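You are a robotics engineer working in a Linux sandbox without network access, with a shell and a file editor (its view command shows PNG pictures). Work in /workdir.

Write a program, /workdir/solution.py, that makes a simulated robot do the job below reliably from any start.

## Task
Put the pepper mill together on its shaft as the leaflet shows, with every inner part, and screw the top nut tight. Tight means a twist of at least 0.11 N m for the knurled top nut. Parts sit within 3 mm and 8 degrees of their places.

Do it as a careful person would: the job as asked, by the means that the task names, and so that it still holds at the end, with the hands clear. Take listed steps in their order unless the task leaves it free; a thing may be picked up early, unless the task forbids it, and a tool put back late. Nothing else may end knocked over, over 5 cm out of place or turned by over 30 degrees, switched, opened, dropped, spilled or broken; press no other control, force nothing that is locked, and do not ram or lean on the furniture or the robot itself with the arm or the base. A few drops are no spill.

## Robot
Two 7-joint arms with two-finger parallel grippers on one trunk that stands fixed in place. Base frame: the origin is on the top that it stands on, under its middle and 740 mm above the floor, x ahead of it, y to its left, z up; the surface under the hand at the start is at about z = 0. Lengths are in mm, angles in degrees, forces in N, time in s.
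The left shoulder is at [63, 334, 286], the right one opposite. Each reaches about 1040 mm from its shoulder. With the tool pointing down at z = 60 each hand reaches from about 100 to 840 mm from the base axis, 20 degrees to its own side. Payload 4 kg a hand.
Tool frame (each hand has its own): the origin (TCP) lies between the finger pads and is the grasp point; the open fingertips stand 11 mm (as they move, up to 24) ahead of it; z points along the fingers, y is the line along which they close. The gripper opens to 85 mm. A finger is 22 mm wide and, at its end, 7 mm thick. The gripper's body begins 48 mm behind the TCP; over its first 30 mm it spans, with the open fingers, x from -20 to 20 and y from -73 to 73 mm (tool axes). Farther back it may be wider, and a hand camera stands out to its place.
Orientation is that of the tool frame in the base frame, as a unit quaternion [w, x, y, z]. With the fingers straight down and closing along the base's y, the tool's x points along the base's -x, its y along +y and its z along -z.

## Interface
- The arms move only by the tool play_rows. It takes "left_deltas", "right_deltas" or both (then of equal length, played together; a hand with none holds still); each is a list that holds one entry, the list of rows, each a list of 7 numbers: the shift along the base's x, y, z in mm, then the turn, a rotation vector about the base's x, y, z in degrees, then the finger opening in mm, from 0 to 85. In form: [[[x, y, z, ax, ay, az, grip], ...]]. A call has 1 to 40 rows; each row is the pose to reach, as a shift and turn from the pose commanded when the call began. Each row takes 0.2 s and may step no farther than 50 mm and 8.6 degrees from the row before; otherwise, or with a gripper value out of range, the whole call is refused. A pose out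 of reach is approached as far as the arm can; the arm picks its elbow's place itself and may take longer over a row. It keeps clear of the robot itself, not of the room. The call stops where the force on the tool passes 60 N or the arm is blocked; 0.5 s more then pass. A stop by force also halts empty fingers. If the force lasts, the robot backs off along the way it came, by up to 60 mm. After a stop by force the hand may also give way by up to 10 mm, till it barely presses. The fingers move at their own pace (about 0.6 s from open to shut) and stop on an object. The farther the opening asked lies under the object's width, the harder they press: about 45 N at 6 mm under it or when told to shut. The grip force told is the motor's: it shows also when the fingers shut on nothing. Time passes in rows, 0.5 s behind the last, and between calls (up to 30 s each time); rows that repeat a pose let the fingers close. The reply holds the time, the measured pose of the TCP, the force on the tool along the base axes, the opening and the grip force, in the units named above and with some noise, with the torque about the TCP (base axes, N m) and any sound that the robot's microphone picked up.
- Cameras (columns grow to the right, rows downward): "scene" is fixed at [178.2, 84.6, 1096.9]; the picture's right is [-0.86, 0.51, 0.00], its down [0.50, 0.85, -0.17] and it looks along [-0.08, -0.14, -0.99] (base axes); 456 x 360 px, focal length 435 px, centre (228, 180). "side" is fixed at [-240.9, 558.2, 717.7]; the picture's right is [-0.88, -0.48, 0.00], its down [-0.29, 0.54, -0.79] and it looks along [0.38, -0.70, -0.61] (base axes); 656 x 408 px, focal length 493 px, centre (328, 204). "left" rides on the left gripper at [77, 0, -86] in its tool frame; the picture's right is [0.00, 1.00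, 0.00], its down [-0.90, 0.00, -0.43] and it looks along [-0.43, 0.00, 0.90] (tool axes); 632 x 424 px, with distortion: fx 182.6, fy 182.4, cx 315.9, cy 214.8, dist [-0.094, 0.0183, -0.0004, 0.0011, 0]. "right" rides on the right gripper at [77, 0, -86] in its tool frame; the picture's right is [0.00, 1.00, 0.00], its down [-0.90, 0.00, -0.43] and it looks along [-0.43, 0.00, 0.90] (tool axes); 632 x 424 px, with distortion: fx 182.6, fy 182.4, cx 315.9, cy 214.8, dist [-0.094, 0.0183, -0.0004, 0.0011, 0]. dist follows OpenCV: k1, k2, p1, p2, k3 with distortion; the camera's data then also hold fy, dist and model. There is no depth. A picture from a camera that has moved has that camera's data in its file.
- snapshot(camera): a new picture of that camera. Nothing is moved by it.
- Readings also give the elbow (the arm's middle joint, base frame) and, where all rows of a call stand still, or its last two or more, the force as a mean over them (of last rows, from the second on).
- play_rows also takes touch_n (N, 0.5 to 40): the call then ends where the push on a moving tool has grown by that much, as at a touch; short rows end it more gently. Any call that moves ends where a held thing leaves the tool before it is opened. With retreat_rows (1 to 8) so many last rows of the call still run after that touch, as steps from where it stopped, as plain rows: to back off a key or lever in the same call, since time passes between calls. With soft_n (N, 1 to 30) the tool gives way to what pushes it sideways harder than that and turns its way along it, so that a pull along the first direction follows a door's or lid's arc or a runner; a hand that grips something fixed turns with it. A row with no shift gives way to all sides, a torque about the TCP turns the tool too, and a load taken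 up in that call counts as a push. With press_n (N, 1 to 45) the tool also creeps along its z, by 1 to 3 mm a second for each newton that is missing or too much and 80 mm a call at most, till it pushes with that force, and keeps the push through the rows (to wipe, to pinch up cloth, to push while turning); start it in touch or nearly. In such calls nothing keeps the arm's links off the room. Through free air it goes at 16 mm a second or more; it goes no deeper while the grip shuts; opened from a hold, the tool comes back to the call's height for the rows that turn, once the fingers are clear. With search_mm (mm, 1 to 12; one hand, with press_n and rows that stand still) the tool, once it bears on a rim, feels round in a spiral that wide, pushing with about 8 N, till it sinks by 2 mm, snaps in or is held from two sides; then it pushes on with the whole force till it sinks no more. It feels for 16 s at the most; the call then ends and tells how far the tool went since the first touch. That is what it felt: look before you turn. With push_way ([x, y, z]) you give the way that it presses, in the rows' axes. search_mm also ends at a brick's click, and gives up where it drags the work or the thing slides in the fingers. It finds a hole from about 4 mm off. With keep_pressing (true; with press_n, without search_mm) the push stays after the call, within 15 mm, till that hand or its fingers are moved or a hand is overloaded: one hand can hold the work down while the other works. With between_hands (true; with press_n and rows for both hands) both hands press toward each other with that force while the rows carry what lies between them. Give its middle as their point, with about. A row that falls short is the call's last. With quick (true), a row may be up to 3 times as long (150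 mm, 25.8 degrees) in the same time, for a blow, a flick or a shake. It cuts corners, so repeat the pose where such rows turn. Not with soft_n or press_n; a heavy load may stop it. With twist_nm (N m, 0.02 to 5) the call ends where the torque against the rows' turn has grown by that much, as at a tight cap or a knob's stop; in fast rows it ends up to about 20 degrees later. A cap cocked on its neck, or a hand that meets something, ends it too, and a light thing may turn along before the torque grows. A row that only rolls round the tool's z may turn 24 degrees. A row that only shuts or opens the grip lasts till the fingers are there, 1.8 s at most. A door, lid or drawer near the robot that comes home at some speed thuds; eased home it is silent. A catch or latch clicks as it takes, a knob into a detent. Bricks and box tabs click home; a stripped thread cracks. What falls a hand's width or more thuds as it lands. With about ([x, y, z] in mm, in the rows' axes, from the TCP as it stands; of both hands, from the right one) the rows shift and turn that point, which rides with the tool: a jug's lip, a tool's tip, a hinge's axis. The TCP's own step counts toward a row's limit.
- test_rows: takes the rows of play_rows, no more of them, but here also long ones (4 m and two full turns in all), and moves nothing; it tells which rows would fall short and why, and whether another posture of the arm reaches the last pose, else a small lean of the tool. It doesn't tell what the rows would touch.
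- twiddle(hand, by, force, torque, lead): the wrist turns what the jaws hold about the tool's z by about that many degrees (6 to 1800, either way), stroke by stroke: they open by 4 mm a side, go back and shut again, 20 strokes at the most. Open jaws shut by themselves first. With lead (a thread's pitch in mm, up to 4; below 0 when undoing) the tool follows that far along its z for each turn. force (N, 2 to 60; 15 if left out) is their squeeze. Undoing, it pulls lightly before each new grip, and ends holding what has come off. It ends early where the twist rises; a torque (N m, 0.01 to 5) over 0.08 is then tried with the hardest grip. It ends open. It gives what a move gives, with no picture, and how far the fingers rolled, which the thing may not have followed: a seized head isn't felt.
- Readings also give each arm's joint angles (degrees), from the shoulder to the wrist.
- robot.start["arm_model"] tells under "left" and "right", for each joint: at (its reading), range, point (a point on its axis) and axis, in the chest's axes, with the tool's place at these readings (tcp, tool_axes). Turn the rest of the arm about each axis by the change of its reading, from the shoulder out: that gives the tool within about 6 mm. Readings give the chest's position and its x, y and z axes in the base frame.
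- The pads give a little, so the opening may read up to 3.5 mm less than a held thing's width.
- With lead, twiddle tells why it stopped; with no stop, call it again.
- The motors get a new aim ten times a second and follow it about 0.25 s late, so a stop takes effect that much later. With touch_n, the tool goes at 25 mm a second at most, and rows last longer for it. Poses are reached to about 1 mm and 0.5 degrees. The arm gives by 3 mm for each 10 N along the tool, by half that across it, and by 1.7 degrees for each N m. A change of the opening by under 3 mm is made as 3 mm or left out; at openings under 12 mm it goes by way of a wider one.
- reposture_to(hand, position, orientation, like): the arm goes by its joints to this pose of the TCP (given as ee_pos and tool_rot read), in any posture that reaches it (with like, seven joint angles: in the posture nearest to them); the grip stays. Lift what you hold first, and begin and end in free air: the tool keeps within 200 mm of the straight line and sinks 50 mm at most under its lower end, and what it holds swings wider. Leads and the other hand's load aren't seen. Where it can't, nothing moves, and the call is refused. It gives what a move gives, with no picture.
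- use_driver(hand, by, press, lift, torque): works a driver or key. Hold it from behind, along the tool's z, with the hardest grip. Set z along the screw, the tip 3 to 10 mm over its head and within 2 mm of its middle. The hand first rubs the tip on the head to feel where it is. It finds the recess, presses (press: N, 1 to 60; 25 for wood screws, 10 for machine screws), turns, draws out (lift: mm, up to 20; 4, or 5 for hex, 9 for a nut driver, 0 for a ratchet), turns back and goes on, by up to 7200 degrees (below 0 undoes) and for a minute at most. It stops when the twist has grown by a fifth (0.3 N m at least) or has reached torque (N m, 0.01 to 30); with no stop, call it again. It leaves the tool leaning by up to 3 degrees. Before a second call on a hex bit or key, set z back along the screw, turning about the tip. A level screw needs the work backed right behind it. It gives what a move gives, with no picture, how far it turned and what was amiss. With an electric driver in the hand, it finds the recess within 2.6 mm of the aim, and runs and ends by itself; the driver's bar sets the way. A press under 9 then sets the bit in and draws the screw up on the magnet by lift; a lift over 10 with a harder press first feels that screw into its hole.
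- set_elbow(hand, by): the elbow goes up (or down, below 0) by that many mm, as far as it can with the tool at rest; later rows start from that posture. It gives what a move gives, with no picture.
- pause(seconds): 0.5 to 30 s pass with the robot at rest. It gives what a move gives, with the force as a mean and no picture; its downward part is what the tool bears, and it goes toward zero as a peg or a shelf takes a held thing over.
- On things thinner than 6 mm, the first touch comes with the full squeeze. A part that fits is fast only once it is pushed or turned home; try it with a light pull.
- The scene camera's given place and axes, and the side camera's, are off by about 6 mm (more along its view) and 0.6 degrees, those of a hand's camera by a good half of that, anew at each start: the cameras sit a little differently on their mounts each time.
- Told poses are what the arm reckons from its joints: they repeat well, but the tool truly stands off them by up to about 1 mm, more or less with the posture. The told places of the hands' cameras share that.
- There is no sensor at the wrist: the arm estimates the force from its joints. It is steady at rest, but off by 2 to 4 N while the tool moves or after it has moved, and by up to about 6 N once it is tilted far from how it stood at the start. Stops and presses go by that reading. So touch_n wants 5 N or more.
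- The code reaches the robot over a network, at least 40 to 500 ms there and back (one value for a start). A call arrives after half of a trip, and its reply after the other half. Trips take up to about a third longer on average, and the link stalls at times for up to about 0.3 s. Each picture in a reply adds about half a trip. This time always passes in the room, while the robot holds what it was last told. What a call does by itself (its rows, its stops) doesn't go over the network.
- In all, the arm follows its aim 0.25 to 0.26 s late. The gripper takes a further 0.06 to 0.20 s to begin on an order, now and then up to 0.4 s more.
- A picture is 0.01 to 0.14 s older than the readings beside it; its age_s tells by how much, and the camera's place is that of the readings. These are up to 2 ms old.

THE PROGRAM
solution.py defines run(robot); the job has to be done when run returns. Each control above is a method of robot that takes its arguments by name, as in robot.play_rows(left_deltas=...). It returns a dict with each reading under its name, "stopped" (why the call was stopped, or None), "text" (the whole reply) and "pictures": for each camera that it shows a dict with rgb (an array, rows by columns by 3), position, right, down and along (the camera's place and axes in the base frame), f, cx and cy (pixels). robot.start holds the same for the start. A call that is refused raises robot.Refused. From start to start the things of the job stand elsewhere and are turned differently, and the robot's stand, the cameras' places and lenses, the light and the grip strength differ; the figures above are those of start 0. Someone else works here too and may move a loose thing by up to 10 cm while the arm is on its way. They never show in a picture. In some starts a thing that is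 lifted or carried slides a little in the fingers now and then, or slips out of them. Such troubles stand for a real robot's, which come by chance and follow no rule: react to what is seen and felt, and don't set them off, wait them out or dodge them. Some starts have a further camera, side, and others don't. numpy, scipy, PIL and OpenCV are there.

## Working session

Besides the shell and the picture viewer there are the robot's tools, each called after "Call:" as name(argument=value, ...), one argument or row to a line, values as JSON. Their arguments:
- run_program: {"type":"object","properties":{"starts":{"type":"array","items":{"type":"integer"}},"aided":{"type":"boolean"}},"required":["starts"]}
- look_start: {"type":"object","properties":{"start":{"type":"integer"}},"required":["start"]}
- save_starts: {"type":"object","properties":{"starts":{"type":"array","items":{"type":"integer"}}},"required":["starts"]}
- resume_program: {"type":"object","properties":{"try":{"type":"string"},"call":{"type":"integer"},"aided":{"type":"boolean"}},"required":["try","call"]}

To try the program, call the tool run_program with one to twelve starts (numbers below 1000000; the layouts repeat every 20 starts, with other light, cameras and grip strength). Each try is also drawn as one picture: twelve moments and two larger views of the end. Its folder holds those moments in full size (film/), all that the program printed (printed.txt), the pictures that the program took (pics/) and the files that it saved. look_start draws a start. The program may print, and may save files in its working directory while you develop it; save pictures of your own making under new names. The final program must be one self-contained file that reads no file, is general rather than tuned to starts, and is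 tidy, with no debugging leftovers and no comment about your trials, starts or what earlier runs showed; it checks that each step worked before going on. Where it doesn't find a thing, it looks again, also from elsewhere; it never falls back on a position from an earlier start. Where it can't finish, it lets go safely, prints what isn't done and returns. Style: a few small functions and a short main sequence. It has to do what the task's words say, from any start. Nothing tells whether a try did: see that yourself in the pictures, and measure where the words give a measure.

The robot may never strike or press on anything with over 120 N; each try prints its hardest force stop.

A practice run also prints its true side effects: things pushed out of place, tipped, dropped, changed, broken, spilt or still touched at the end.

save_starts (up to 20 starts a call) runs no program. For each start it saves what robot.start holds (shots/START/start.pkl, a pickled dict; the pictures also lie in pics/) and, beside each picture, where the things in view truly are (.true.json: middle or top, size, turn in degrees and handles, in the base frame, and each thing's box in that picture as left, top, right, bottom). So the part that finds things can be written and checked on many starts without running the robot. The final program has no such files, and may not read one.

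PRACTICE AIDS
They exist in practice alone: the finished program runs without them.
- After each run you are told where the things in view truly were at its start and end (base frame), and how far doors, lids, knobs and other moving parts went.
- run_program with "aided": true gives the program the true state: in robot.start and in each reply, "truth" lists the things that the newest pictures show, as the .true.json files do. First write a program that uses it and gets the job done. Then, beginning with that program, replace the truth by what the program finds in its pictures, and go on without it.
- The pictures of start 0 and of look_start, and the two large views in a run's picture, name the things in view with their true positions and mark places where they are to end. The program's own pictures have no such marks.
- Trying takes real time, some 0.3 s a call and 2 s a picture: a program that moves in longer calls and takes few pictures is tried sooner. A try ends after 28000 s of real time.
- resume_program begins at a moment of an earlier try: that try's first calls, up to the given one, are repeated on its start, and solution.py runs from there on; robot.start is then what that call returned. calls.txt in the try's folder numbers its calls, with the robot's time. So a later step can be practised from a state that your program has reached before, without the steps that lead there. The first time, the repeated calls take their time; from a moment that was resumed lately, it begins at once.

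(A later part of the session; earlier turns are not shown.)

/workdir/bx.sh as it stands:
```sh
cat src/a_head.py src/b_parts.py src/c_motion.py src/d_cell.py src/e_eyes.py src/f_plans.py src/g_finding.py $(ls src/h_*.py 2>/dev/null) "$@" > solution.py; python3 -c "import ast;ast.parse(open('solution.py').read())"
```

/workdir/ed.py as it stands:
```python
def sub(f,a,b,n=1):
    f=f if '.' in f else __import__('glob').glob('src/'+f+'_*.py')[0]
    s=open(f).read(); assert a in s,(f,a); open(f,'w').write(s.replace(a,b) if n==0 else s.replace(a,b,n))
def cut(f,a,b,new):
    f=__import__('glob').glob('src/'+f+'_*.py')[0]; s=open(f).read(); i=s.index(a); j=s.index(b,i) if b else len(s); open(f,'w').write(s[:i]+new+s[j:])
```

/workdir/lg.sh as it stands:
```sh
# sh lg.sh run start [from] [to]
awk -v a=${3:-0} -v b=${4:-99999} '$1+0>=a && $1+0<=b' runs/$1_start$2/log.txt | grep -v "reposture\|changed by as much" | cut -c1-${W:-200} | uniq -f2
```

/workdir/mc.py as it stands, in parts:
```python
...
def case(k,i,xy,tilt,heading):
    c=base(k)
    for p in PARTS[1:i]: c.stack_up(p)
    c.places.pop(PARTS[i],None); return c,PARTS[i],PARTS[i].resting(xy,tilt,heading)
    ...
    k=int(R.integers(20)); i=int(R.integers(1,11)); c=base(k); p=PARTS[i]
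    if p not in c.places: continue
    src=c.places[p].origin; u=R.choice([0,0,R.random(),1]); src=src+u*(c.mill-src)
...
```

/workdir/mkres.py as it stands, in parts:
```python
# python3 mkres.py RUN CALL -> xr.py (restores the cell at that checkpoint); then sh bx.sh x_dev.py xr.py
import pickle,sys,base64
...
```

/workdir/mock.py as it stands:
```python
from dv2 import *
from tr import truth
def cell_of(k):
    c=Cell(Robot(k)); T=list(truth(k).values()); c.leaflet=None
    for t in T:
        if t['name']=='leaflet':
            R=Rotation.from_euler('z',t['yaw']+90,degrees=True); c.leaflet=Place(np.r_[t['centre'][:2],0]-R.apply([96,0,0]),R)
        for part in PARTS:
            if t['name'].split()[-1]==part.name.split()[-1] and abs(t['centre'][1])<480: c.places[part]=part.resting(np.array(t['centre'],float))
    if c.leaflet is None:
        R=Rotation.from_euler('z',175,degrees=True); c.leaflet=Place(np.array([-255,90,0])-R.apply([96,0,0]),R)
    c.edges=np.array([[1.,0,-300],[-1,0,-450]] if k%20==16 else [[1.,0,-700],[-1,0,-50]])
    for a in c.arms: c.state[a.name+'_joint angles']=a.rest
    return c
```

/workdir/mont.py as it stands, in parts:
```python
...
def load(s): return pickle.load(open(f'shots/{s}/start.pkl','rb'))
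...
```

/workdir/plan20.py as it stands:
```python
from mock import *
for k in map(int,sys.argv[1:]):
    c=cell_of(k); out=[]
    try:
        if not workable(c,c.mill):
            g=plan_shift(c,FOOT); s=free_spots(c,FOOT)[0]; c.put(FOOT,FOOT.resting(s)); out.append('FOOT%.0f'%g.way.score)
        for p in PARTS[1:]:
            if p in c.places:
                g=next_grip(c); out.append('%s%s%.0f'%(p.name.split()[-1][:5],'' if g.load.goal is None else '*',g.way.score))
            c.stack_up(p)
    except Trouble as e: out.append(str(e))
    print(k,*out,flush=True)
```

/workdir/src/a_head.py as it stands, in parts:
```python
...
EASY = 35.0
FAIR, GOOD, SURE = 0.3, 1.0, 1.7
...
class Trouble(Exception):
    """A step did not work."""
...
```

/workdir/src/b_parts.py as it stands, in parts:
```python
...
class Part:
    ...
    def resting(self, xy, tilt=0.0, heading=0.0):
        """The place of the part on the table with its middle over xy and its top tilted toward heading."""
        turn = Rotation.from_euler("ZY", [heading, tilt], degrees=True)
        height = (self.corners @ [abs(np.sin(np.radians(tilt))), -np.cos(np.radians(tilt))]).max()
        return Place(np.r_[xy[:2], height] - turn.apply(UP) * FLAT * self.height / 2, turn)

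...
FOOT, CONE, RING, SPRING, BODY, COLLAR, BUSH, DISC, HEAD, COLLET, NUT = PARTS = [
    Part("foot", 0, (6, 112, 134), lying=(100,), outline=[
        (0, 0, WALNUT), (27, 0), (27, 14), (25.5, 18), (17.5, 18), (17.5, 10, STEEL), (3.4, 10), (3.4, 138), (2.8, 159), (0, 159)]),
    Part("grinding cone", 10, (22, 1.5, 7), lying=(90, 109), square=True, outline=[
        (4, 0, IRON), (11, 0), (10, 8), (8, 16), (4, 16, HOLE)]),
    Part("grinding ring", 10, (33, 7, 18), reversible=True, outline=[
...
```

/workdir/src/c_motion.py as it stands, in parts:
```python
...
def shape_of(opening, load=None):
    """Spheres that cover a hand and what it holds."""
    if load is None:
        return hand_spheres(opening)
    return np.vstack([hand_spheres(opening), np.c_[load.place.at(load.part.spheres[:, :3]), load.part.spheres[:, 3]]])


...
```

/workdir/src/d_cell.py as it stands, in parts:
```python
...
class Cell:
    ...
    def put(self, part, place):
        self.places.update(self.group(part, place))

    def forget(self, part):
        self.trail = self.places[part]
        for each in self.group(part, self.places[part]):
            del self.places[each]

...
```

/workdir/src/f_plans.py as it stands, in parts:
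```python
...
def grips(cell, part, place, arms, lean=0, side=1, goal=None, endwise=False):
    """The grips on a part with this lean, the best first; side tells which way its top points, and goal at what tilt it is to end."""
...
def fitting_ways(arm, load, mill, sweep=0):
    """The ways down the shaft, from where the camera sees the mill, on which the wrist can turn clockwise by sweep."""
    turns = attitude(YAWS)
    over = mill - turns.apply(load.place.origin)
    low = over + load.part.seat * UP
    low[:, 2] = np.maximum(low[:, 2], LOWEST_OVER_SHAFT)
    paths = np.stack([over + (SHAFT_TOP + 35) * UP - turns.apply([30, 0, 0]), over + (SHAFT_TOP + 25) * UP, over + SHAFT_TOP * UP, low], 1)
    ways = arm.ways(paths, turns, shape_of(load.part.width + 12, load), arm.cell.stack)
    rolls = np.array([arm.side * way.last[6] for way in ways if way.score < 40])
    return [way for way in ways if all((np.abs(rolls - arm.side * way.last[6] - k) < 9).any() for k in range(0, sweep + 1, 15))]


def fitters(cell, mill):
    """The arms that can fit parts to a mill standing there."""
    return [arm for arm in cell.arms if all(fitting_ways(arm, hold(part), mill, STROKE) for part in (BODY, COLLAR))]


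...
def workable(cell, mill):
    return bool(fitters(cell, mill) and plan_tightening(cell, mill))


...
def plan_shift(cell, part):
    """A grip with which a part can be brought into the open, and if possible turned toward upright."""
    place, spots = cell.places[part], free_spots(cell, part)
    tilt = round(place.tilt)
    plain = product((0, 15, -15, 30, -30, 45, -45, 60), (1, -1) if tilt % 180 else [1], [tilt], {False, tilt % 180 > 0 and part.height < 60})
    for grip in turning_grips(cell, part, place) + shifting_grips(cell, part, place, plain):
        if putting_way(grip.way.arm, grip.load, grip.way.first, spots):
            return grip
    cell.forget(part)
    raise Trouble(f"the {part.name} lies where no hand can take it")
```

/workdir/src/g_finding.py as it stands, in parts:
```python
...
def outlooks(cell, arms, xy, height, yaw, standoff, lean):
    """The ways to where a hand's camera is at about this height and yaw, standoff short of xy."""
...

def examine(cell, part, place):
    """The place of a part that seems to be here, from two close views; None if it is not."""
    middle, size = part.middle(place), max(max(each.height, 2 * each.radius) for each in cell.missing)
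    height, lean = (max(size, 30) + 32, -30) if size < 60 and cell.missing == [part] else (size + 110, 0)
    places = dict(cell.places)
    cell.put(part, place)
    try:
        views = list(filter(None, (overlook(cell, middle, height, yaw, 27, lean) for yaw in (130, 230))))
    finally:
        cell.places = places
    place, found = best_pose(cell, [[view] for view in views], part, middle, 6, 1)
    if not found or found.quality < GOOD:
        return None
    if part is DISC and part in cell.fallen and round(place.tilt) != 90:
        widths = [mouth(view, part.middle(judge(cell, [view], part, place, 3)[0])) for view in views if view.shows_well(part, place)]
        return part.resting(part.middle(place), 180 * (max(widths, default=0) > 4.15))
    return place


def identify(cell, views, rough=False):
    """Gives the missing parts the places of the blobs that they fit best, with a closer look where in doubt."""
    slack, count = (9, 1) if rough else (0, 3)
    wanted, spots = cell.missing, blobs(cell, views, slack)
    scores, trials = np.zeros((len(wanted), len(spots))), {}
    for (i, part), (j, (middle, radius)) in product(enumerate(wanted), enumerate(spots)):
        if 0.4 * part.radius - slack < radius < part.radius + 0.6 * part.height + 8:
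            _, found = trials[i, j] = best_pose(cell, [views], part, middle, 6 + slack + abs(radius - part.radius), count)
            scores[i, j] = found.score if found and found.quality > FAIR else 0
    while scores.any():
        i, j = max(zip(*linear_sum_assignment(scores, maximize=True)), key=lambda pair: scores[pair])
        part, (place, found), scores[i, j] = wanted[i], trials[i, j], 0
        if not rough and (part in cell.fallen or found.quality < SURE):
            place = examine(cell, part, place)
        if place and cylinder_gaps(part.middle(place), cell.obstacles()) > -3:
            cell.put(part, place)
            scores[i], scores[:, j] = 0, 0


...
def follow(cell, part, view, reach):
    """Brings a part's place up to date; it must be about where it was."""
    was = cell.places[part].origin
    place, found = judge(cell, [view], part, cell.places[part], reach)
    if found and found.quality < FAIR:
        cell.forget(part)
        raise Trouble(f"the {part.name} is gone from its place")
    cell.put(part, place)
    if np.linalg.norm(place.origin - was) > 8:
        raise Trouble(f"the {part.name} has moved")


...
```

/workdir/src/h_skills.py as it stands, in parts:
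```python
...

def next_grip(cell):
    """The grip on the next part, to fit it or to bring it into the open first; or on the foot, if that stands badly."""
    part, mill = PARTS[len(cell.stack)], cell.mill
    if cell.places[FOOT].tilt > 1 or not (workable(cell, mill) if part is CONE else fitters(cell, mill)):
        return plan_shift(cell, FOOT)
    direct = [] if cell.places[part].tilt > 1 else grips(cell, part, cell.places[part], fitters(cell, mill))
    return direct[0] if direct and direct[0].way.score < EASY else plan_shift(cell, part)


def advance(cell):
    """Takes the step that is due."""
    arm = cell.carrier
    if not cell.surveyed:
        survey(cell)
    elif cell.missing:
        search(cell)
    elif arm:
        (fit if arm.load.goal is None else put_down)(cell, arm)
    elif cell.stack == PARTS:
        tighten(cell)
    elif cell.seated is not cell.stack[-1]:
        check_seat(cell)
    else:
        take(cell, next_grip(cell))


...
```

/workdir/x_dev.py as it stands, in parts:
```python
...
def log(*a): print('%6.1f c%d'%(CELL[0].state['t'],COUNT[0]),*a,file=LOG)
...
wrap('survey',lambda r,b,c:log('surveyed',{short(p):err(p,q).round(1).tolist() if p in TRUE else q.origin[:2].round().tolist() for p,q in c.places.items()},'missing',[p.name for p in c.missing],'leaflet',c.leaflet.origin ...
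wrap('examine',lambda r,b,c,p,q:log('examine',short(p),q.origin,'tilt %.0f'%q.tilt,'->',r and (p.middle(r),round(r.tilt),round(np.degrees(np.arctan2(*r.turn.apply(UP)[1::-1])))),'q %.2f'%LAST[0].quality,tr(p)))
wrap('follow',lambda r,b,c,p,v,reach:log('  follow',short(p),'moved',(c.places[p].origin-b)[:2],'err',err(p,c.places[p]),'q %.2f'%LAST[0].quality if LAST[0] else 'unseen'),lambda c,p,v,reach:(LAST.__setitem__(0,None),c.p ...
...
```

```bash
cd /workdir && grep -l "" runs/0[23]*/log.txt | while read f; do grep -H "gone from\|has moved" $f | cut -c1-140; done; python3 - <<'E'
from ed import *
sub('f',"shape_of(load.part.width + 12, load), arm.cell.stack)","shape_of(load.part.width + 12, load), PARTS)")
E
cat > t.py <<'E'
from mc import *
import re
for l in open('mc1.txt').readlines()+open('mc2.txt').readlines():
    if 'FAIL' in l or 'view None' in l:
        w=re.sub(r'[\[\],]',' ',l).split(); xy=np.array([float(w[3]),float(w[4]),0])
        c,p,pl=case(int(w[0]),int(w[1]),xy,int(w[5]),float(w[6])); c.put(p,pl)
        size=max(p.height,2*p.radius); h,lean=(max(size,30)+32,-30) if size<60 else (size+110,0)
        v=next((j for j,st in enumerate(((27,lean),(27,lean+30),(-70,45),(100,0))) if outlooks(c,c.arms,xy,h,130,*st)),None)
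        try: g=next_grip(c); r='ok %s %s %.0f'%(g.load.part.name,g.load.goal,g.way.score)
        except Trouble as e: r='FAIL'
        if v is None or 'FAIL' in l: print(l.strip()[:100],'=>',v,r,flush=True)
E
python3 t.py
```

```text
runs/020_start1/log.txt: 354.1 c156 TROUBLE in follow : the spring is gone from its place
runs/020_start9/log.txt: 620.1 c298 TROUBLE in follow : the head is gone from its place
runs/021_start26/log.txt: 741.2 c300 TROUBLE in follow : the collet is gone from its place
runs/021_start26/log.txt: 741.2 c300 T the collet is gone from its place
runs/021_start26/log.txt:2004.4 c826 TROUBLE in follow : the head has moved
runs/021_start26/log.txt:2004.4 c826 T the head has moved
runs/021_start26/log.txt:2067.9 c847 TROUBLE in follow : the head has moved
runs/021_start26/log.txt:2067.9 c847 T the head has moved
runs/022_start23/log.txt: 491.1 c225 TROUBLE in follow : the drive disc is gone from its place
runs/022_start23/log.txt: 491.1 c225 T the drive disc is gone from its place
runs/022_start23/log.txt: 506.6 c233 TROUBLE in follow : the drive disc is gone from its place
runs/022_start23/log.txt: 506.6 c233 T the drive disc is gone from its place
runs/022_start23/log.txt: 535.8 c242 TROUBLE in follow : the drive disc is gone from its place
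runs/022_start23/log.txt: 535.8 c242 T the drive disc is gone from its place
runs/022_start23/log.txt: 557.4 c250 TROUBLE in follow : the drive disc is gone from its place
runs/022_start23/log.txt: 557.4 c250 T the drive disc is gone from its place
runs/022_start23/log.txt: 566.8 c257 TROUBLE in follow : the drive disc is gone from its place
runs/022_start23/log.txt: 566.8 c257 T the drive disc is gone from its place
runs/022_start23/log.txt: 576.8 c264 TROUBLE in follow : the drive disc is gone from its place
runs/022_start23/log.txt: 576.8 c264 T the drive disc is gone from its place
runs/022_start23/log.txt: 598.9 c272 TROUBLE in follow : the drive disc is gone from its place
runs/022_start23/log.txt: 598.9 c272 T the drive disc is gone from its place
runs/022_start23/log.txt: 611.7 c279 TROUBLE in follow : the drive disc is gone from its place
runs/022_start23/log.txt: 611.7 c279 T the drive disc is gone from its place
runs/022_start23/log.txt: 722.4 c331 TROUBLE in follow : the grinding cone has moved
runs/022_start23/log.txt: 722.4 c331 T the grinding cone has moved
runs/022_start23/log.txt: 732.5 c338 TROUBLE in follow : the grinding cone is gone from its place
runs/022_start23/log.txt: 732.5 c338 T the grinding cone is gone from its place
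runs/022_start23/log.txt: 741.7 c345 TROUBLE in follow : the grinding cone has moved
runs/022_start23/log.txt: 741.7 c345 T the grinding cone has moved
runs/022_start23/log.txt: 752.4 c352 TROUBLE in follow : the grinding cone has moved
runs/022_start23/log.txt: 752.4 c352 T the grinding cone has moved
runs/022_start23/log.txt: 823.6 c388 TROUBLE in follow : the guide bush is gone from its place
runs/022_start23/log.txt: 823.6 c388 T the guide bush is gone from its place
runs/022_start23/log.txt: 836.4 c395 TROUBLE in follow : the guide bush is gone from its place
runs/022_start23/log.txt: 836.4 c395 T the guide bush is gone from its place
runs/022_start23/log.txt: 848.2 c402 TROUBLE in follow : the guide bush is gone from its place
runs/022_start23/log.txt: 848.2 c402 T the guide bush is gone from its place
runs/022_start23/log.txt: 858.1 c409 TROUBLE in follow : the guide bush is gone from its place
runs/022_start23/log.txt: 858.1 c409 T the guide bush is gone from its place
runs/022_start23/log.txt: 941.6 c449 TROUBLE in follow : the grinding ring is gone from its place
runs/022_start23/log.txt: 941.6 c449 T the grinding ring is gone from its place
runs/022_start23/log.txt: 953.6 c456 TROUBLE in follow : the grinding ring is gone from its place
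runs/022_start23/log.txt: 953.6 c456 T the grinding ring is gone from its place
runs/022_start23/log.txt: 970.0 c463 TROUBLE in follow : the grinding ring is gone from its place
runs/022_start23/log.txt: 970.0 c463 T the grinding ring is gone from its place
runs/022_start23/log.txt:1000.5 c472 TROUBLE in follow : the grinding ring is gone from its place
runs/022_start23/log.txt:1000.5 c472 T the grinding ring is gone from its place
runs/022_start31/log.txt:1836.4 c802 TROUBLE in follow : the drive disc has moved
runs/022_start31/log.txt:1836.4 c802 T the drive disc has moved
runs/022_start31/log.txt:1846.3 c809 TROUBLE in follow : the drive disc has moved
runs/022_start31/log.txt:1846.3 c809 T the drive disc has moved
runs/022_start31/log.txt:1857.6 c816 TROUBLE in follow : the drive disc has moved
runs/022_start31/log.txt:1857.6 c816 T the drive disc has moved
runs/022_start35/log.txt: 141.7 c47 TROUBLE in follow : the collet is gone from its place
runs/022_start35/log.txt: 141.7 c47 T the collet is gone from its place
runs/024_start16/log.txt: 360.9 c157 TROUBLE in follow : the spring is gone from its place
runs/024_start7/log.txt: 203.1 c79 TROUBLE in follow : the grinding ring is gone from its place
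runs/032_start19/log.txt: 141.0 c47 TROUBLE in follow : the grinding cone is gone from its place
17 7 disc [251, -40] 0 308 view 0 FAIL [(1, 'foot'), (74, 'nut')] leaf 120 2s => 0 FAIL
3 9 collet [15, -291] 90 88 view None ok 90 142 [(2, 'base'), (126, 'nut')] leaf 193 4s => None ok collet 90 128
5 5 collar [164, 290] 0 113 view None FAIL [(10, 'foot'), (24, 'head')] leaf 174 1s => 2 FAIL
8 10 nut [108, -275] 180 134 view None ok 180 119 [(15, 'base'), (88, 'foot')] leaf 205 2s => None ok top nut 180 111
13 3 spring [403, -83] 90 60 view 0 FAIL [(47, 'foot'), (202, 'body')] leaf 7 4s => 0 FAIL
17 9 collet [-18, -61] 90 312 view None FAIL [(1, 'post'), (164, 'nut')] leaf 360 2s => 2 FAIL
5 5 collar [169, 294] 0 167 view None FAIL [(9, 'foot'), (15, 'head')] leaf 168 1s => 2 FAIL
15 4 body [242, 113] 92 181 view 0 FAIL [(115, 'disc'), (141, 'head')] leaf 86 5s => 0 ok body 92 108
10 5 collar [142, 289] 0 24 view None FAIL [(19, 'base'), (24, 'foot')] leaf 173 1s => 2 FAIL
16 9 collet [82, 411] 90 303 view None FAIL [(27, 'base'), (101, 'nut')] leaf 68 2s => None FAIL
16 2 ring [-83, 381] 90 92 view None ok 90 31 [(88, 'base'), (226, 'nut')] leaf 85 5s => None ok grinding ring -90 31
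19 4 body [31, -202] 92 321 view 0 FAIL [(34, 'base'), (84, 'bush')] leaf 239 2s => 0 FAIL
16 6 bush [120, -23] 180 203 view 0 FAIL [(7, 'foot'), (56, 'post')] leaf 238 2s => 0 FAIL
10 5 collar [151, 289] 0 224 view None FAIL [(16, 'foot'), (26, 'base')] leaf 173 1s => 2 FAIL
8 1 cone [-3, 410] 0 339 view None ok 0 38 [(44, 'base'), (279, 'head')] leaf 67 2s => None ok grinding cone 0 37
16 1 cone [-66, -21] 0 49 view None FAIL [(8, 'post'), (94, 'disc')] leaf 81 2s => None FAIL
```

```bash
cd /workdir && python3 - <<'E'
from ed import *
sub('f','''    cell.forget(part)
    raise Trouble(f"the {part.name} lies where no hand can take it")
''','')
sub('f','''and if possible turned toward upright."""''','''and if possible turned toward upright; or None."""''')
cut('h','def next_grip(','def advance(','''def next_grip(cell):
    """The grip on the next part, to fit it or to bring it into the open first; or on a thing that hinders that."""
    part, mill = PARTS[len(cell.stack)], cell.mill
    if cell.places[FOOT].tilt > 1 or not (workable(cell, mill) if part is CONE else fitters(cell, mill)):
        part = FOOT
    elif cell.places[part].tilt < 1:
        direct = grips(cell, part, cell.places[part], fitters(cell, mill))
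        if direct and direct[0].way.score < EASY:
            return direct[0]
    movable = PARTS[len(cell.stack):] + [FOOT] * (BUSH not in cell.stack)
    distances = {each: np.linalg.norm(cell.places[each].origin - cell.places[part].origin) for each in movable}
    for each in sorted(movable, key=distances.get):
        if distances[each] < 120 and (grip := plan_shift(cell, each)):
            return grip
    cell.forget(part)
    raise Trouble(f"the {part.name} lies where no hand can take it")


''')
sub('g','''def examine(cell, part, place):
    """The place of a part that seems to be here, from two close views; None if it is not."""''','''def examine(cell, part, place, sure):
    """The place of a part that seems to be here, from two close views if there is room for them; None if it is not there."""''')
sub('g','''        cell.places = places
    place, found''','''        cell.places = places
    if not views:
        return place if sure else None
    place, found''')
sub('g',"place = examine(cell, part, place)","place = examine(cell, part, place, found.quality > SURE)")
sub('x_dev.py',"lambda r,b,c,p,q:log('examine'","lambda r,b,c,p,q,s:log('examine'")
E
sed -i "s/if v is None or 'FAIL' in l/if 'FAIL' in l/" t.py; python3 t.py | cut -c1-150; sed -i 's/^from mock import \*/from mock import */' plan20.py; python3 plan20.py 8 16 19 5 10
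```

```text
17 7 disc [251, -40] 0 308 view 0 FAIL [(1, 'foot'), (74, 'nut')] leaf 120 2s => 0 ok top nut 0 17
5 5 collar [164, 290] 0 113 view None FAIL [(10, 'foot'), (24, 'head')] leaf 174 1s => 2 ok foot 0 19
13 3 spring [403, -83] 90 60 view 0 FAIL [(47, 'foot'), (202, 'body')] leaf 7 4s => 0 ok foot 0 15
8 cone*73 ring16 sprin16 body16 colla16 bush24 disc*17 head*16 colle20 nut*124Traceback (most recent call last):
  File "/workdir/t.py", line 9, in <module>
    try: g=next_grip(c); r='ok %s %s %.0f'%(g.load.part.name,g.load.goal,g.way.score)
           ~~~~~~~~~^^^
  File "<string>", line 1421, in next_grip
KeyError: <dv2.Part object at 0x7f363309d5b0>
Traceback (most recent call last):
  File "/workdir/plan20.py", line 9, in <module>
    g=next_grip(c); out.append('%s%s%.0f'%(p.name.split()[-1][:5],'' if g.load.goal is None else '*',g.way.score))
  File "<string>", line 1421, in next_grip
KeyError: <dv2.Part object at 0x7f1c82a955b0>
```

```bash
cd /workdir && python3 - <<'E'
from ed import *
sub('mock.py',"    c.edges=","    for p in PARTS: c.places.setdefault(p,p.resting([-400,-400.]))\n    c.edges=")
sub('mc.py',"if p not in c.places: continue","if c.places[p].origin[0]<-390: continue")
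sub('plan20.py',"if p in c.places:","if c.places[p].origin[0]>-390:")
E
python3 t.py | cut -c1-150 | tail -n +4; python3 plan20.py 8 16 19 5 10; sh bx.sh x_dev.py
```

```text
17 9 collet [-18, -61] 90 312 view None FAIL [(1, 'post'), (164, 'nut')] leaf 360 2s => 2 FAIL
5 5 collar [169, 294] 0 167 view None FAIL [(9, 'foot'), (15, 'head')] leaf 168 1s => 2 ok foot 0 22
15 4 body [242, 113] 92 181 view 0 FAIL [(115, 'disc'), (141, 'head')] leaf 86 5s => 0 ok body 92 108
10 5 collar [142, 289] 0 24 view None FAIL [(19, 'base'), (24, 'foot')] leaf 173 1s => 2 ok foot 0 16
16 9 collet [82, 411] 90 303 view None FAIL [(27, 'base'), (101, 'nut')] leaf 68 2s => None FAIL
19 4 body [31, -202] 92 321 view 0 FAIL [(34, 'base'), (84, 'bush')] leaf 239 2s => 0 FAIL
16 6 bush [120, -23] 180 203 view 0 FAIL [(7, 'foot'), (56, 'post')] leaf 238 2s => 0 ok foot 0 21
10 5 collar [151, 289] 0 224 view None FAIL [(16, 'foot'), (26, 'base')] leaf 173 1s => 2 ok foot 0 16
16 1 cone [-66, -21] 0 49 view None FAIL [(8, 'post'), (94, 'disc')] leaf 81 2s => None ok drive disc 0 24
8 cone*73 ring16 sprin16 body16 colla16 bush24 disc*17 head*16 colle20 nut*124
16 cone*81 ring*26 body16 colla17 bush18 disc33 head18 colle*21 nut*26
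19 cone*32 ring17 sprin16 body*40 colla17 bush*23 disc17 head16 colle25 nut26
5 cone18 ring17 sprin16 body15 colla17 bush17 disc*24 head*24 colle17 nut*24
10 cone18 ring*17 sprin16 body15 colla*24 bush19 disc17 head16 colle17 nut*17
```

Call:
run_program(
  starts=[8,9,17,11],
  aided=true,
)

```text
start 8: the program ran to its end; ended at 1154 s after 523 calls; force stops 0; side effects: none; picture: runs/033_start8/film.png
truly, at the start (base frame, mm): pepper mill foot middle [192.0, -182.0, 80.0], turned 111.0 degrees; grinding cone middle [98.0, 409.0, 8.0], turned 141.0 degrees; grinding ring middle [203.0, -51.0, 9.0], turned 84.0 degrees; mill spring middle [154.0, 53.0, 9.0], turned 92.0 degrees; mill body middle [307.0, -48.0, 46.0], turned -162.0 degrees; maple collar middle [264.0, 71.0, 5.0], turned 10.0 degrees; guide bush middle [222.0, -253.0, 9.0], turned 153.0 degrees; drive disc middle [233.0, 153.0, 5.0], turned -131.0 degrees; mill head middle [104.0, 115.0, 20.0], turned 82.0 degrees; brass collet middle [100.0, -186.0, 4.0], turned 95.0 degrees; knurled top nut middle [100.0, -254.0, 9.0], turned 49.0 degrees; leaflet middle [500.0, -37.0, 133.0], turned -91.0 degrees; blackwood handle middle [300.0, -690.0, 40.0], turned 90.0 degrees; purpleheart handle middle [300.0, -780.0, 40.0], turned 90.0 degrees; padauk handle middle [210.0, -690.0, 40.0], turned 90.0 degrees; boxwood handle middle [210.0, -780.0, 40.0], turned 90.0 degrees
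truly, at the end (base frame, mm): pepper mill foot middle [192.0, -183.0, 80.0], turned 77.0 degrees; grinding cone middle [192.0, -183.0, 18.0], turned 77.0 degrees; grinding ring middle [192.0, -183.0, 19.0], turned 60.0 degrees; mill spring middle [191.0, -183.0, 35.0], turned 174.0 degrees; mill body middle [192.0, -183.0, 64.0], turned 151.0 degrees; maple collar middle [192.0, -183.0, 99.0], turned 89.0 degrees; guide bush middle [192.0, -183.0, 110.0], turned -178.0 degrees; drive disc middle [192.0, -183.0, 123.0], turned -103.0 degrees; mill head middle [192.0, -183.0, 124.0], turned 34.0 degrees; brass collet middle [192.0, -183.0, 148.0], turned 104.0 degrees; knurled top nut middle [192.0, -183.0, 161.0], turned 98.0 degrees; walnut spindle middle [260.0, 605.0, 57.0], turned 90.0 degrees; walnut spindle middle [260.0, 655.0, 57.0], turned 90.0 degrees; walnut spindle middle [260.0, 555.0, 57.0], turned 90.0 degrees; walnut spindle middle [260.0, 705.0, 57.0], turned 90.0 degrees; padauk handle middle [210.0, -690.0, 40.0], turned 90.0 degrees
Trouble: the collar slipped out of the fingers
The mill is together and its top nut is tight.

start 9: the program ran to its end; ended at 1095 s after 448 calls; force stops 0; side effects: none; picture: runs/033_start9/film.png
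truly, at the start (base frame, mm): pepper mill foot middle [104.0, -8.0, 80.0], turned 133.0 degrees; grinding cone middle [285.0, 57.0, 8.0], turned -68.0 degrees; grinding ring middle [0.0, 130.0, 9.0], turned -124.0 degrees; mill spring middle [228.0, 54.0, 9.0], turned -19.0 degrees; mill body middle [235.0, -57.0, 46.0], turned 36.0 degrees; maple collar middle [309.0, 254.0, 5.0], turned -36.0 degrees; guide bush middle [256.0, -175.0, 9.0], turned -2.0 degrees; drive disc middle [210.0, 434.0, 5.0], turned 146.0 degrees; mill head middle [201.0, 309.0, 20.0], turned -132.0 degrees; brass collet middle [37.0, -174.0, 4.0], turned 179.0 degrees; knurled top nut middle [81.0, -163.0, 9.0], turned 101.0 degrees; leaflet middle [497.0, 45.0, 133.0], turned -90.0 degrees
truly, at the end (base frame, mm): pepper mill foot middle [160.0, 14.0, 80.0], turned 177.0 degrees; grinding cone middle [160.0, 14.0, 18.0], turned -90.0 degrees; grinding ring middle [160.0, 14.0, 19.0], turned -149.0 degrees; mill spring middle [161.0, 14.0, 35.0], turned -15.0 degrees; mill body middle [160.0, 14.0, 64.0], turned 47.0 degrees; maple collar middle [160.0, 14.0, 99.0], turned -47.0 degrees; guide bush middle [160.0, 13.0, 110.0], turned -5.0 degrees; mill head middle [160.0, 13.0, 124.0], turned 155.0 degrees; brass collet middle [160.0, 14.0, 148.0], turned -129.0 degrees; knurled top nut middle [160.0, 14.0, 161.0], turned 49.0 degrees; walnut spindle middle [260.0, 605.0, 57.0], turned 90.0 degrees; walnut spindle middle [260.0, 555.0, 57.0], turned 90.0 degrees; padauk handle middle [210.0, -690.0, 40.0], turned 90.0 degrees; acorn finial middle [140.0, 645.0, 12.0], turned 90.0 degrees; acorn finial middle [70.0, 645.0, 12.0], turned 90.0 degrees; acorn finial middle [70.0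, 590.0, 12.0], turned 90.0 degrees
The mill is together and its top nut is tight.

start 17: the program ran to its end; ended at 1247 s after 561 calls; force stops 0; side effects: none; picture: runs/033_start17/film.png
truly, at the start (base frame, mm): pepper mill foot middle [199.0, -306.0, 80.0], turned 138.0 degrees; grinding cone middle [321.0, 9.0, 8.0], turned 27.0 degrees; grinding ring middle [193.0, -197.0, 9.0], turned 41.0 degrees; mill spring middle [185.0, -75.0, 9.0], turned -75.0 degrees; mill body middle [355.0, -316.0, 46.0], turned -166.0 degrees; maple collar middle [113.0, 227.0, 5.0], turned 160.0 degrees; guide bush middle [273.0, -117.0, 9.0], turned 6.0 degrees; drive disc middle [135.0, -71.0, 5.0], turned -121.0 degrees; mill head middle [284.0, 130.0, 20.0], turned -103.0 degrees; brass collet middle [28.0, -179.0, 4.0], turned 157.0 degrees; knurled top nut middle [159.0, -5.0, 9.0], turned 147.0 degrees; leaflet middle [501.0, -28.0, 133.0], turned -80.0 degrees; blackwood handle middle [300.0, -790.0, 40.0], turned 90.0 degrees
truly, at the end (base frame, mm): pepper mill foot middle [244.0, -2.0, 80.0], turned 115.0 degrees; grinding cone middle [244.0, -2.0, 18.0], turned 24.0 degrees; grinding ring middle [244.0, -2.0, 19.0], turned 24.0 degrees; mill body middle [244.0, -2.0, 64.0], turned -143.0 degrees; maple collar middle [244.0, -2.0, 99.0], turned -146.0 degrees; guide bush middle [244.0, -2.0, 109.0], turned -8.0 degrees; drive disc middle [244.0, -1.0, 122.0], turned 25.0 degrees; mill head middle [244.0, -2.0, 124.0], turned -126.0 degrees; brass collet middle [244.0, -2.0, 148.0], turned 176.0 degrees; knurled top nut middle [244.0, -2.0, 161.0], turned 126.0 degrees; walnut spindle middle [260.0, 605.0, 57.0], turned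 90.0 degrees; walnut spindle middle [260.0, 555.0, 57.0], turned 90.0 degrees; walnut spindle middle [260.0, 505.0, 57.0], turned 90.0 degrees; acorn finial middle [140.0, 545.0, 12.0], turned 90.0 degrees; acorn finial middle [70.0, 545.0, 12.0], turned 90.0 degrees; acorn finial middle [140.0, 490.0, 12.0], turned 90.0 degrees
Trouble: the drive disc slipped out of the fingers
Trouble: the drive disc slipped out of the fingers
The mill is together and its top nut is tight.

start 11: the program ran to its end; ended at 1170 s after 511 calls; force stops 0; side effects: none; picture: runs/033_start11/film.png
truly, at the start (base frame, mm): pepper mill foot middle [147.0, -20.0, 80.0], turned 1.0 degrees; grinding cone middle [97.0, -242.0, 8.0], turned -159.0 degrees; grinding ring middle [111.0, 54.0, 9.0], turned 56.0 degrees; mill body middle [299.0, -398.0, 46.0], turned -122.0 degrees; maple collar middle [209.0, 174.0, 5.0], turned 170.0 degrees; guide bush middle [252.0, -158.0, 9.0], turned -145.0 degrees; drive disc middle [108.0, 123.0, 5.0], turned -59.0 degrees; mill head middle [31.0, 158.0, 20.0], turned 131.0 degrees; brass collet middle [144.0, -269.0, 4.0], turned -109.0 degrees; knurled top nut middle [162.0, -434.0, 9.0], turned -112.0 degrees; leaflet middle [408.0, 32.0, 133.0], turned -87.0 degrees; blackwood handle middle [300.0, -790.0, 40.0], turned 90.0 degrees; padauk handle middle [210.0, -790.0, 40.0], turned 90.0 degrees
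truly, at the end (base frame, mm): pepper mill foot middle [148.0, -18.0, 80.0], turned -6.0 degrees; grinding cone middle [148.0, -18.0, 18.0], turned -96.0 degrees; grinding ring middle [148.0, -18.0, 19.0], turned 61.0 degrees; mill body middle [148.0, -18.0, 64.0], turned -65.0 degrees; maple collar middle [148.0, -18.0, 99.0], turned 136.0 degrees; guide bush middle [148.0, -18.0, 109.0], turned -118.0 degrees; drive disc middle [147.0, -18.0, 122.0], turned -96.0 degrees; mill head middle [148.0, -18.0, 124.0], turned 141.0 degrees; brass collet middle [147.0, -18.0, 148.0], turned -141.0 degrees; knurled top nut middle [148.0, -18.0, 161.0], turned -113.0 degrees; walnut spindle middle [260.0, 555.0, 57.0], turned 90.0 degrees; walnut spindle middle [260.0, 505.0, 57.0], turned 90.0 degrees; acorn finial middle [140.0, 545.0, 12.0], turned 90.0 degrees; acorn finial middle [70.0, 545.0, 12.0], turned 90.0 degrees; padauk handle middle [210.0, -790.0, 40.0], turned 90.0 degrees; acorn finial middle [140.0, 490.0, 12.0], turned 90.0 degrees
Trouble: the top nut slipped out of the fingers
The mill is together and its top nut is tight.
```

```bash
cd /workdir; for s in 8 17 11 9; do echo == $s; sh lg.sh 033 $s | grep -E "TROUBLE|examine|found|search|LAY|  >|sound|mouth|put|felt nut" | cut -c1-170; done; sh lg.sh 033 8 108 200 | cut -c1-150
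```

```text
== 8
 108.3 c42 take cone left score 66 lean 45 at [ 98.3 410.2   0. ] tilt 0 -> put 0 flaw 6.1
 155.9 c57 put down cone [245.5  -0.3   0. ]
 367.9 c187   sound ['heard: thud']
 367.9 c187 TROUBLE in view_mill : the collar slipped out of the fingers
 367.9 c187 search ['collar'] [256.4  -0.2 199. ]
 386.0 c198 examine collar [297.5  34.3   0. ] tilt 0 -> (array([297. ,  34.1,   5. ]), 0, 0) q -1.09 [collar true [297.  33.   5.] z0 tilt 180 yaw 163]
 386.0 c198 found [('collar', 0, '[collar true [297.  33.   5.] z0 tilt 180 yaw 163]')]
 498.5 c267 take disc right score 17 lean 0 at [233.8 154.6   0. ] tilt 0 -> put 0 flaw 3.4
 549.6 c288 put down disc [245.2   0.1   0. ]
 616.1 c324 take head right score 15 lean 0 at [104.4 117.2   0. ] tilt 0 -> put 0 flaw 2.2
 659.9 c341 put down head [229.6   0.1   0. ]
 770.6 c407 take nut left score 58 lean 45 at [ 101.3 -252.7    0. ] tilt 0 -> put 0 flaw 4.1
 816.7 c430 put down nut [244.4   0.2   0. ]
 980.2 c487   > twiddle ['fingers rolled: 1000.0', 'strokes: 6']
1058.7 c492   > twiddle ['fingers rolled: 733.0', 'strokes: 7', 'stopped: the twist at the wrist rose to the torque asked for']
1072.2 c497   > twiddle ['fingers rolled: 90.0', 'strokes: 2']
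1088.1 c502   > twiddle ['fingers rolled: 2.0', 'strokes: 2', 'stopped: the twist at the wrist rose to the torque asked for']
1120.8 c507   > twiddle ['fingers rolled: 61.0', 'strokes: 4', 'stopped: the twist at the wrist rose to the torque asked for']
1126.0 c511   felt nut 151.7 seat 152
== 17
 109.3 c42 take foot left score 17 lean 15 at [ 198.8 -306.3    0. ] tilt 0 -> put 0 flaw 0.9
 166.6 c60 put down foot [245.4  -0.1   0. ]
 366.4 c175 take collar right score 24 lean 30 at [111.8 227.3   0. ] tilt 0 -> put 0 flaw 3.9
 407.0 c194 put down collar [184.8  90.    0. ]
 548.9 c275 TROUBLE in take : the drive disc slipped out of the fingers
 548.9 c275 search ['drive disc'] [134.  -69.3 110.7]
 582.6 c289   mouth 3.5
 582.6 c289   mouth 3.1
 582.6 c289 examine disc [129. -70.   0.] tilt 0 -> (array([128.7, -71.3,   4.5]), 0, 0) q 3.27 [disc true [130. -71.   5.] z0 tilt 0 yaw -123]
 582.6 c289 found [('disc', 0, '[disc true [130. -71.   5.] z0 tilt 0 yaw -123]')]
 615.7 c305   sound ['heard: thud']
 615.7 c305 TROUBLE in view_mill : the drive disc slipped out of the fingers
 615.7 c305 search ['drive disc'] [147.4 -57.9 190.5]
 645.7 c317   mouth 4.5
 645.7 c317   mouth 4.6
 645.7 c317 examine disc [145.4 -61.1   0. ] tilt 0 -> (array([145.4, -62.3,   4.5]), 180, 0) q 3.18 [disc true [147. -62.   5.] z0 tilt 180 yaw -35]
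 645.7 c317 found [('disc', 180, '[disc true [147. -62.   5.] z0 tilt 180 yaw -35]')]
 645.7 c317 take disc right score 30 lean 40 at [145.4 -62.3   9. ] tilt 180 -> put -80 flaw 9.1
 697.2 c340 put down disc [246.3 -93.8  17.5]
 697.2 c340 search ['drive disc'] [246.3 -93.8  17.5]
 725.9 c355 examine disc [240.  -92.7  15. ] tilt 90 -> (array([237.8, -89.4,  15. ]), 90, 104) q 2.81 [disc true [239. -88.  15.] z-3 tilt 90 yaw -166]
 725.9 c355 found [('disc', 90, '[disc true [239. -88.  15.] z-3 tilt 90 yaw -166]')]
 725.9 c355 take disc right score 24 lean 0 at [238.9 -93.8  15. ] tilt 90 -> put 50 flaw 0.0
 763.1 c370 put down disc [217.4 -91.7  14.2]
 763.1 c370 search ['drive disc'] [217.4 -91.7  14.2]
 784.5 c381   mouth 3.2
 784.5 c381 examine disc [211.6 -86.    0. ] tilt 0 -> (array([210.9, -86.7,   4.5]), 0, 0) q 3.38 [disc true [212. -86.   5.] z0 tilt 0 yaw -56]
 784.5 c381 found [('disc', 0, '[disc true [212. -86.   5.] z0 tilt 0 yaw -56]')]
1132.1 c541   > twiddle ['fingers rolled: 1030.0', 'strokes: 6']
1199.1 c543   > twiddle ['fingers rolled: 692.0', 'strokes: 6', 'stopped: the twist at the wrist rose to the torque asked for']
1211.8 c545   > twiddle ['fingers rolled: 2.0', 'strokes: 2', 'stopped: the twist at the wrist rose to the torque asked for']
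1217.2 c549   felt nut 151.5 seat 152
== 11
 108.5 c42 take cone left score 28 lean 45 at [  97.1 -241.3    0. ] tilt 0 -> put 0 flaw 6.1
 161.5 c59 put down cone [ 170.4 -119.8    0. ]
 241.3 c110 take spring left score 22 lean 15 at [ 36.1 -62.4   0. ] tilt 0 -> put 0 flaw 0.4
 281.4 c128 put down spring [170.1  59.6   0. ]
 633.0 c316 take collet right score 27 lean 30 at [ 143.5 -268.1    0. ] tilt 0 -> put 0 flaw 5.4
 667.0 c332 put down collet [154.8  75.2   0. ]
 712.0 c362 take nut left score 23 lean 30 at [ 161.8 -433.5    0. ] tilt 0 -> put 0 flaw 3.3
 759.3 c381   sound ['heard: thud']
 759.3 c381 TROUBLE in put_down : the top nut slipped out of the fingers
 759.3 c381 search ['top nut'] [ 242.9 -154.5  185.1]
 782.9 c392 examine nut [95.5 89.  17.1] tilt 149 -> (array([81.9, 97.1, 10.5]), 90, -122) q 1.71 [nut true [84. 98. 11.] z-2 tilt 90 yaw -30]
 782.9 c392 found [('nut', 90, '[nut true [84. 98. 11.] z-2 tilt 90 yaw -30]')]
 782.9 c392 take nut right score 45 lean 0 at [ 86.7 104.8  10.5] tilt 90 -> put -30 flaw 0.1
 852.8 c418 put down nut [157.1 116.7   4. ]
 852.8 c418 search ['top nut'] [157.1 116.7   4. ]
 883.7 c433 examine nut [158.3 110.4   0. ] tilt 0 -> (array([157.8, 110.3,   9. ]), 0, 0) q 0.59 [nut true [158. 110.   9.] z0 tilt 0 yaw -163]
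 883.7 c433 found [('nut', 0, '[nut true [158. 110.   9.] z0 tilt 0 yaw -163]')]
1056.0 c490   > twiddle ['fingers rolled: 1030.0', 'strokes: 6']
1123.1 c493   > twiddle ['fingers rolled: 702.0', 'strokes: 6', 'stopped: the twist at the wrist rose to the torque asked for']
1135.6 c495   > twiddle ['fingers rolled: 2.0', 'strokes: 2', 'stopped: the twist at the wrist rose to the torque asked for']
1140.9 c499   felt nut 151.7 seat 152
== 9
 106.5 c41 take foot right score 17 lean 15 at [103.7  -8.5   0. ] tilt 0 -> put 0 flaw 0.9
 159.6 c58 put down foot [155.7  14.6   0. ]
 478.1 c233 take disc right score 23 lean 30 at [211.  433.2   0. ] tilt 0 -> put 0 flaw 4.6
 538.1 c255 put down disc [244.2 -15.5   0. ]
 948.6 c421   > twiddle ['fingers rolled: 1030.0', 'strokes: 6']
1016.2 c426   > twiddle ['fingers rolled: 740.0', 'strokes: 5']
1044.4 c430   > twiddle ['fingers rolled: 95.0', 'strokes: 3', 'stopped: the twist at the wrist rose to the torque asked for']
1057.1 c432   > twiddle ['fingers rolled: 1.0', 'strokes: 2', 'stopped: the twist at the wrist rose to the torque asked for']
1062.8 c436   felt nut 151.8 seat 152
 108.3 c42 mount [5.4, 0.84, 2.77, -0.0, -0.36, 0.13] 6
 108.3 c42 mount [-3.05, -1.36, -2.16, 0.59, 0.11, -0.37] 6
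 108.3 c42 surveyed {'body': [0.6, 0.0], 'foot': [-0.2, 0.3], 'head': [0.7, 1.7], 'collar': [0.9, 1.0], 'bush': [0.6, 0.3], 'disc': [0.6, 1.5], 'ring'
 108.3 c42 take cone left score 66 lean 45 at [ 98.3 410.2   0. ] tilt 0 -> put 0 flaw 6.1
 130.2 c46   follow cone moved [-0.2 -0.5] err [0.1 0.7] q 2.35
 132.5 c48   follow cone moved [0. 0.] err [0.1 0.7] unseen
 137.6 c51   grasp 22 reads 21.6 32.2 True
 155.9 c57 put down cone [245.5  -0.3   0. ]
 155.9 c57 take cone left score 16 lean 0 at [245.5  -0.3   0. ] tilt 0 -> fit
 161.2 c60   follow cone moved [-0.2  1.1] err [0.3 0.8] q 2.37
 163.7 c62   follow cone moved [ 0.1 -0.2] err [0.3 0.6] q 2.63
 172.6 c68   grasp 22 reads 22.1 32.7 True
 175.1 c70   taken; offset [0.4 0.  0. ]
 180.7 c74   follow foot moved [-0.1  0.8] err [-0.3  1.1] q 2.96
 180.7 c74   in hand: slid -1.7 true-believed [-0.7 -0.1  2.4] [cone true [ 170. -160.  201.] z193 tilt 0 yaw 169]
 187.2 c78   sink cone [  0.   -0.5 140.3] [ 1.2 -0.5  1.9] False
 198.9 c83   sink cone [-0.  -0.1 90.9] [1.6 0.6 1.6] True
 198.9 c83   square True turned 80
```

```bash
cd /workdir; cp solution.py old/sol_033.py; cat > tb.sh <<'E'
# troubles of a run: sh tb.sh RUN start...
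r=$1; shift; for s in "$@"; do echo == $s; sh lg.sh $r $s | grep -E "TROUBLE|examine|search|LAY|stopped|reach|mouth|END" | grep -v "twist at the wrist" | sed -E 's/array//; s/ +/ /g' | cut -c1-${C:-170}; done
E
rm -rf runs/02[0-9]*/pics runs/02[0-9]*/film
```

```text
(no output)
```

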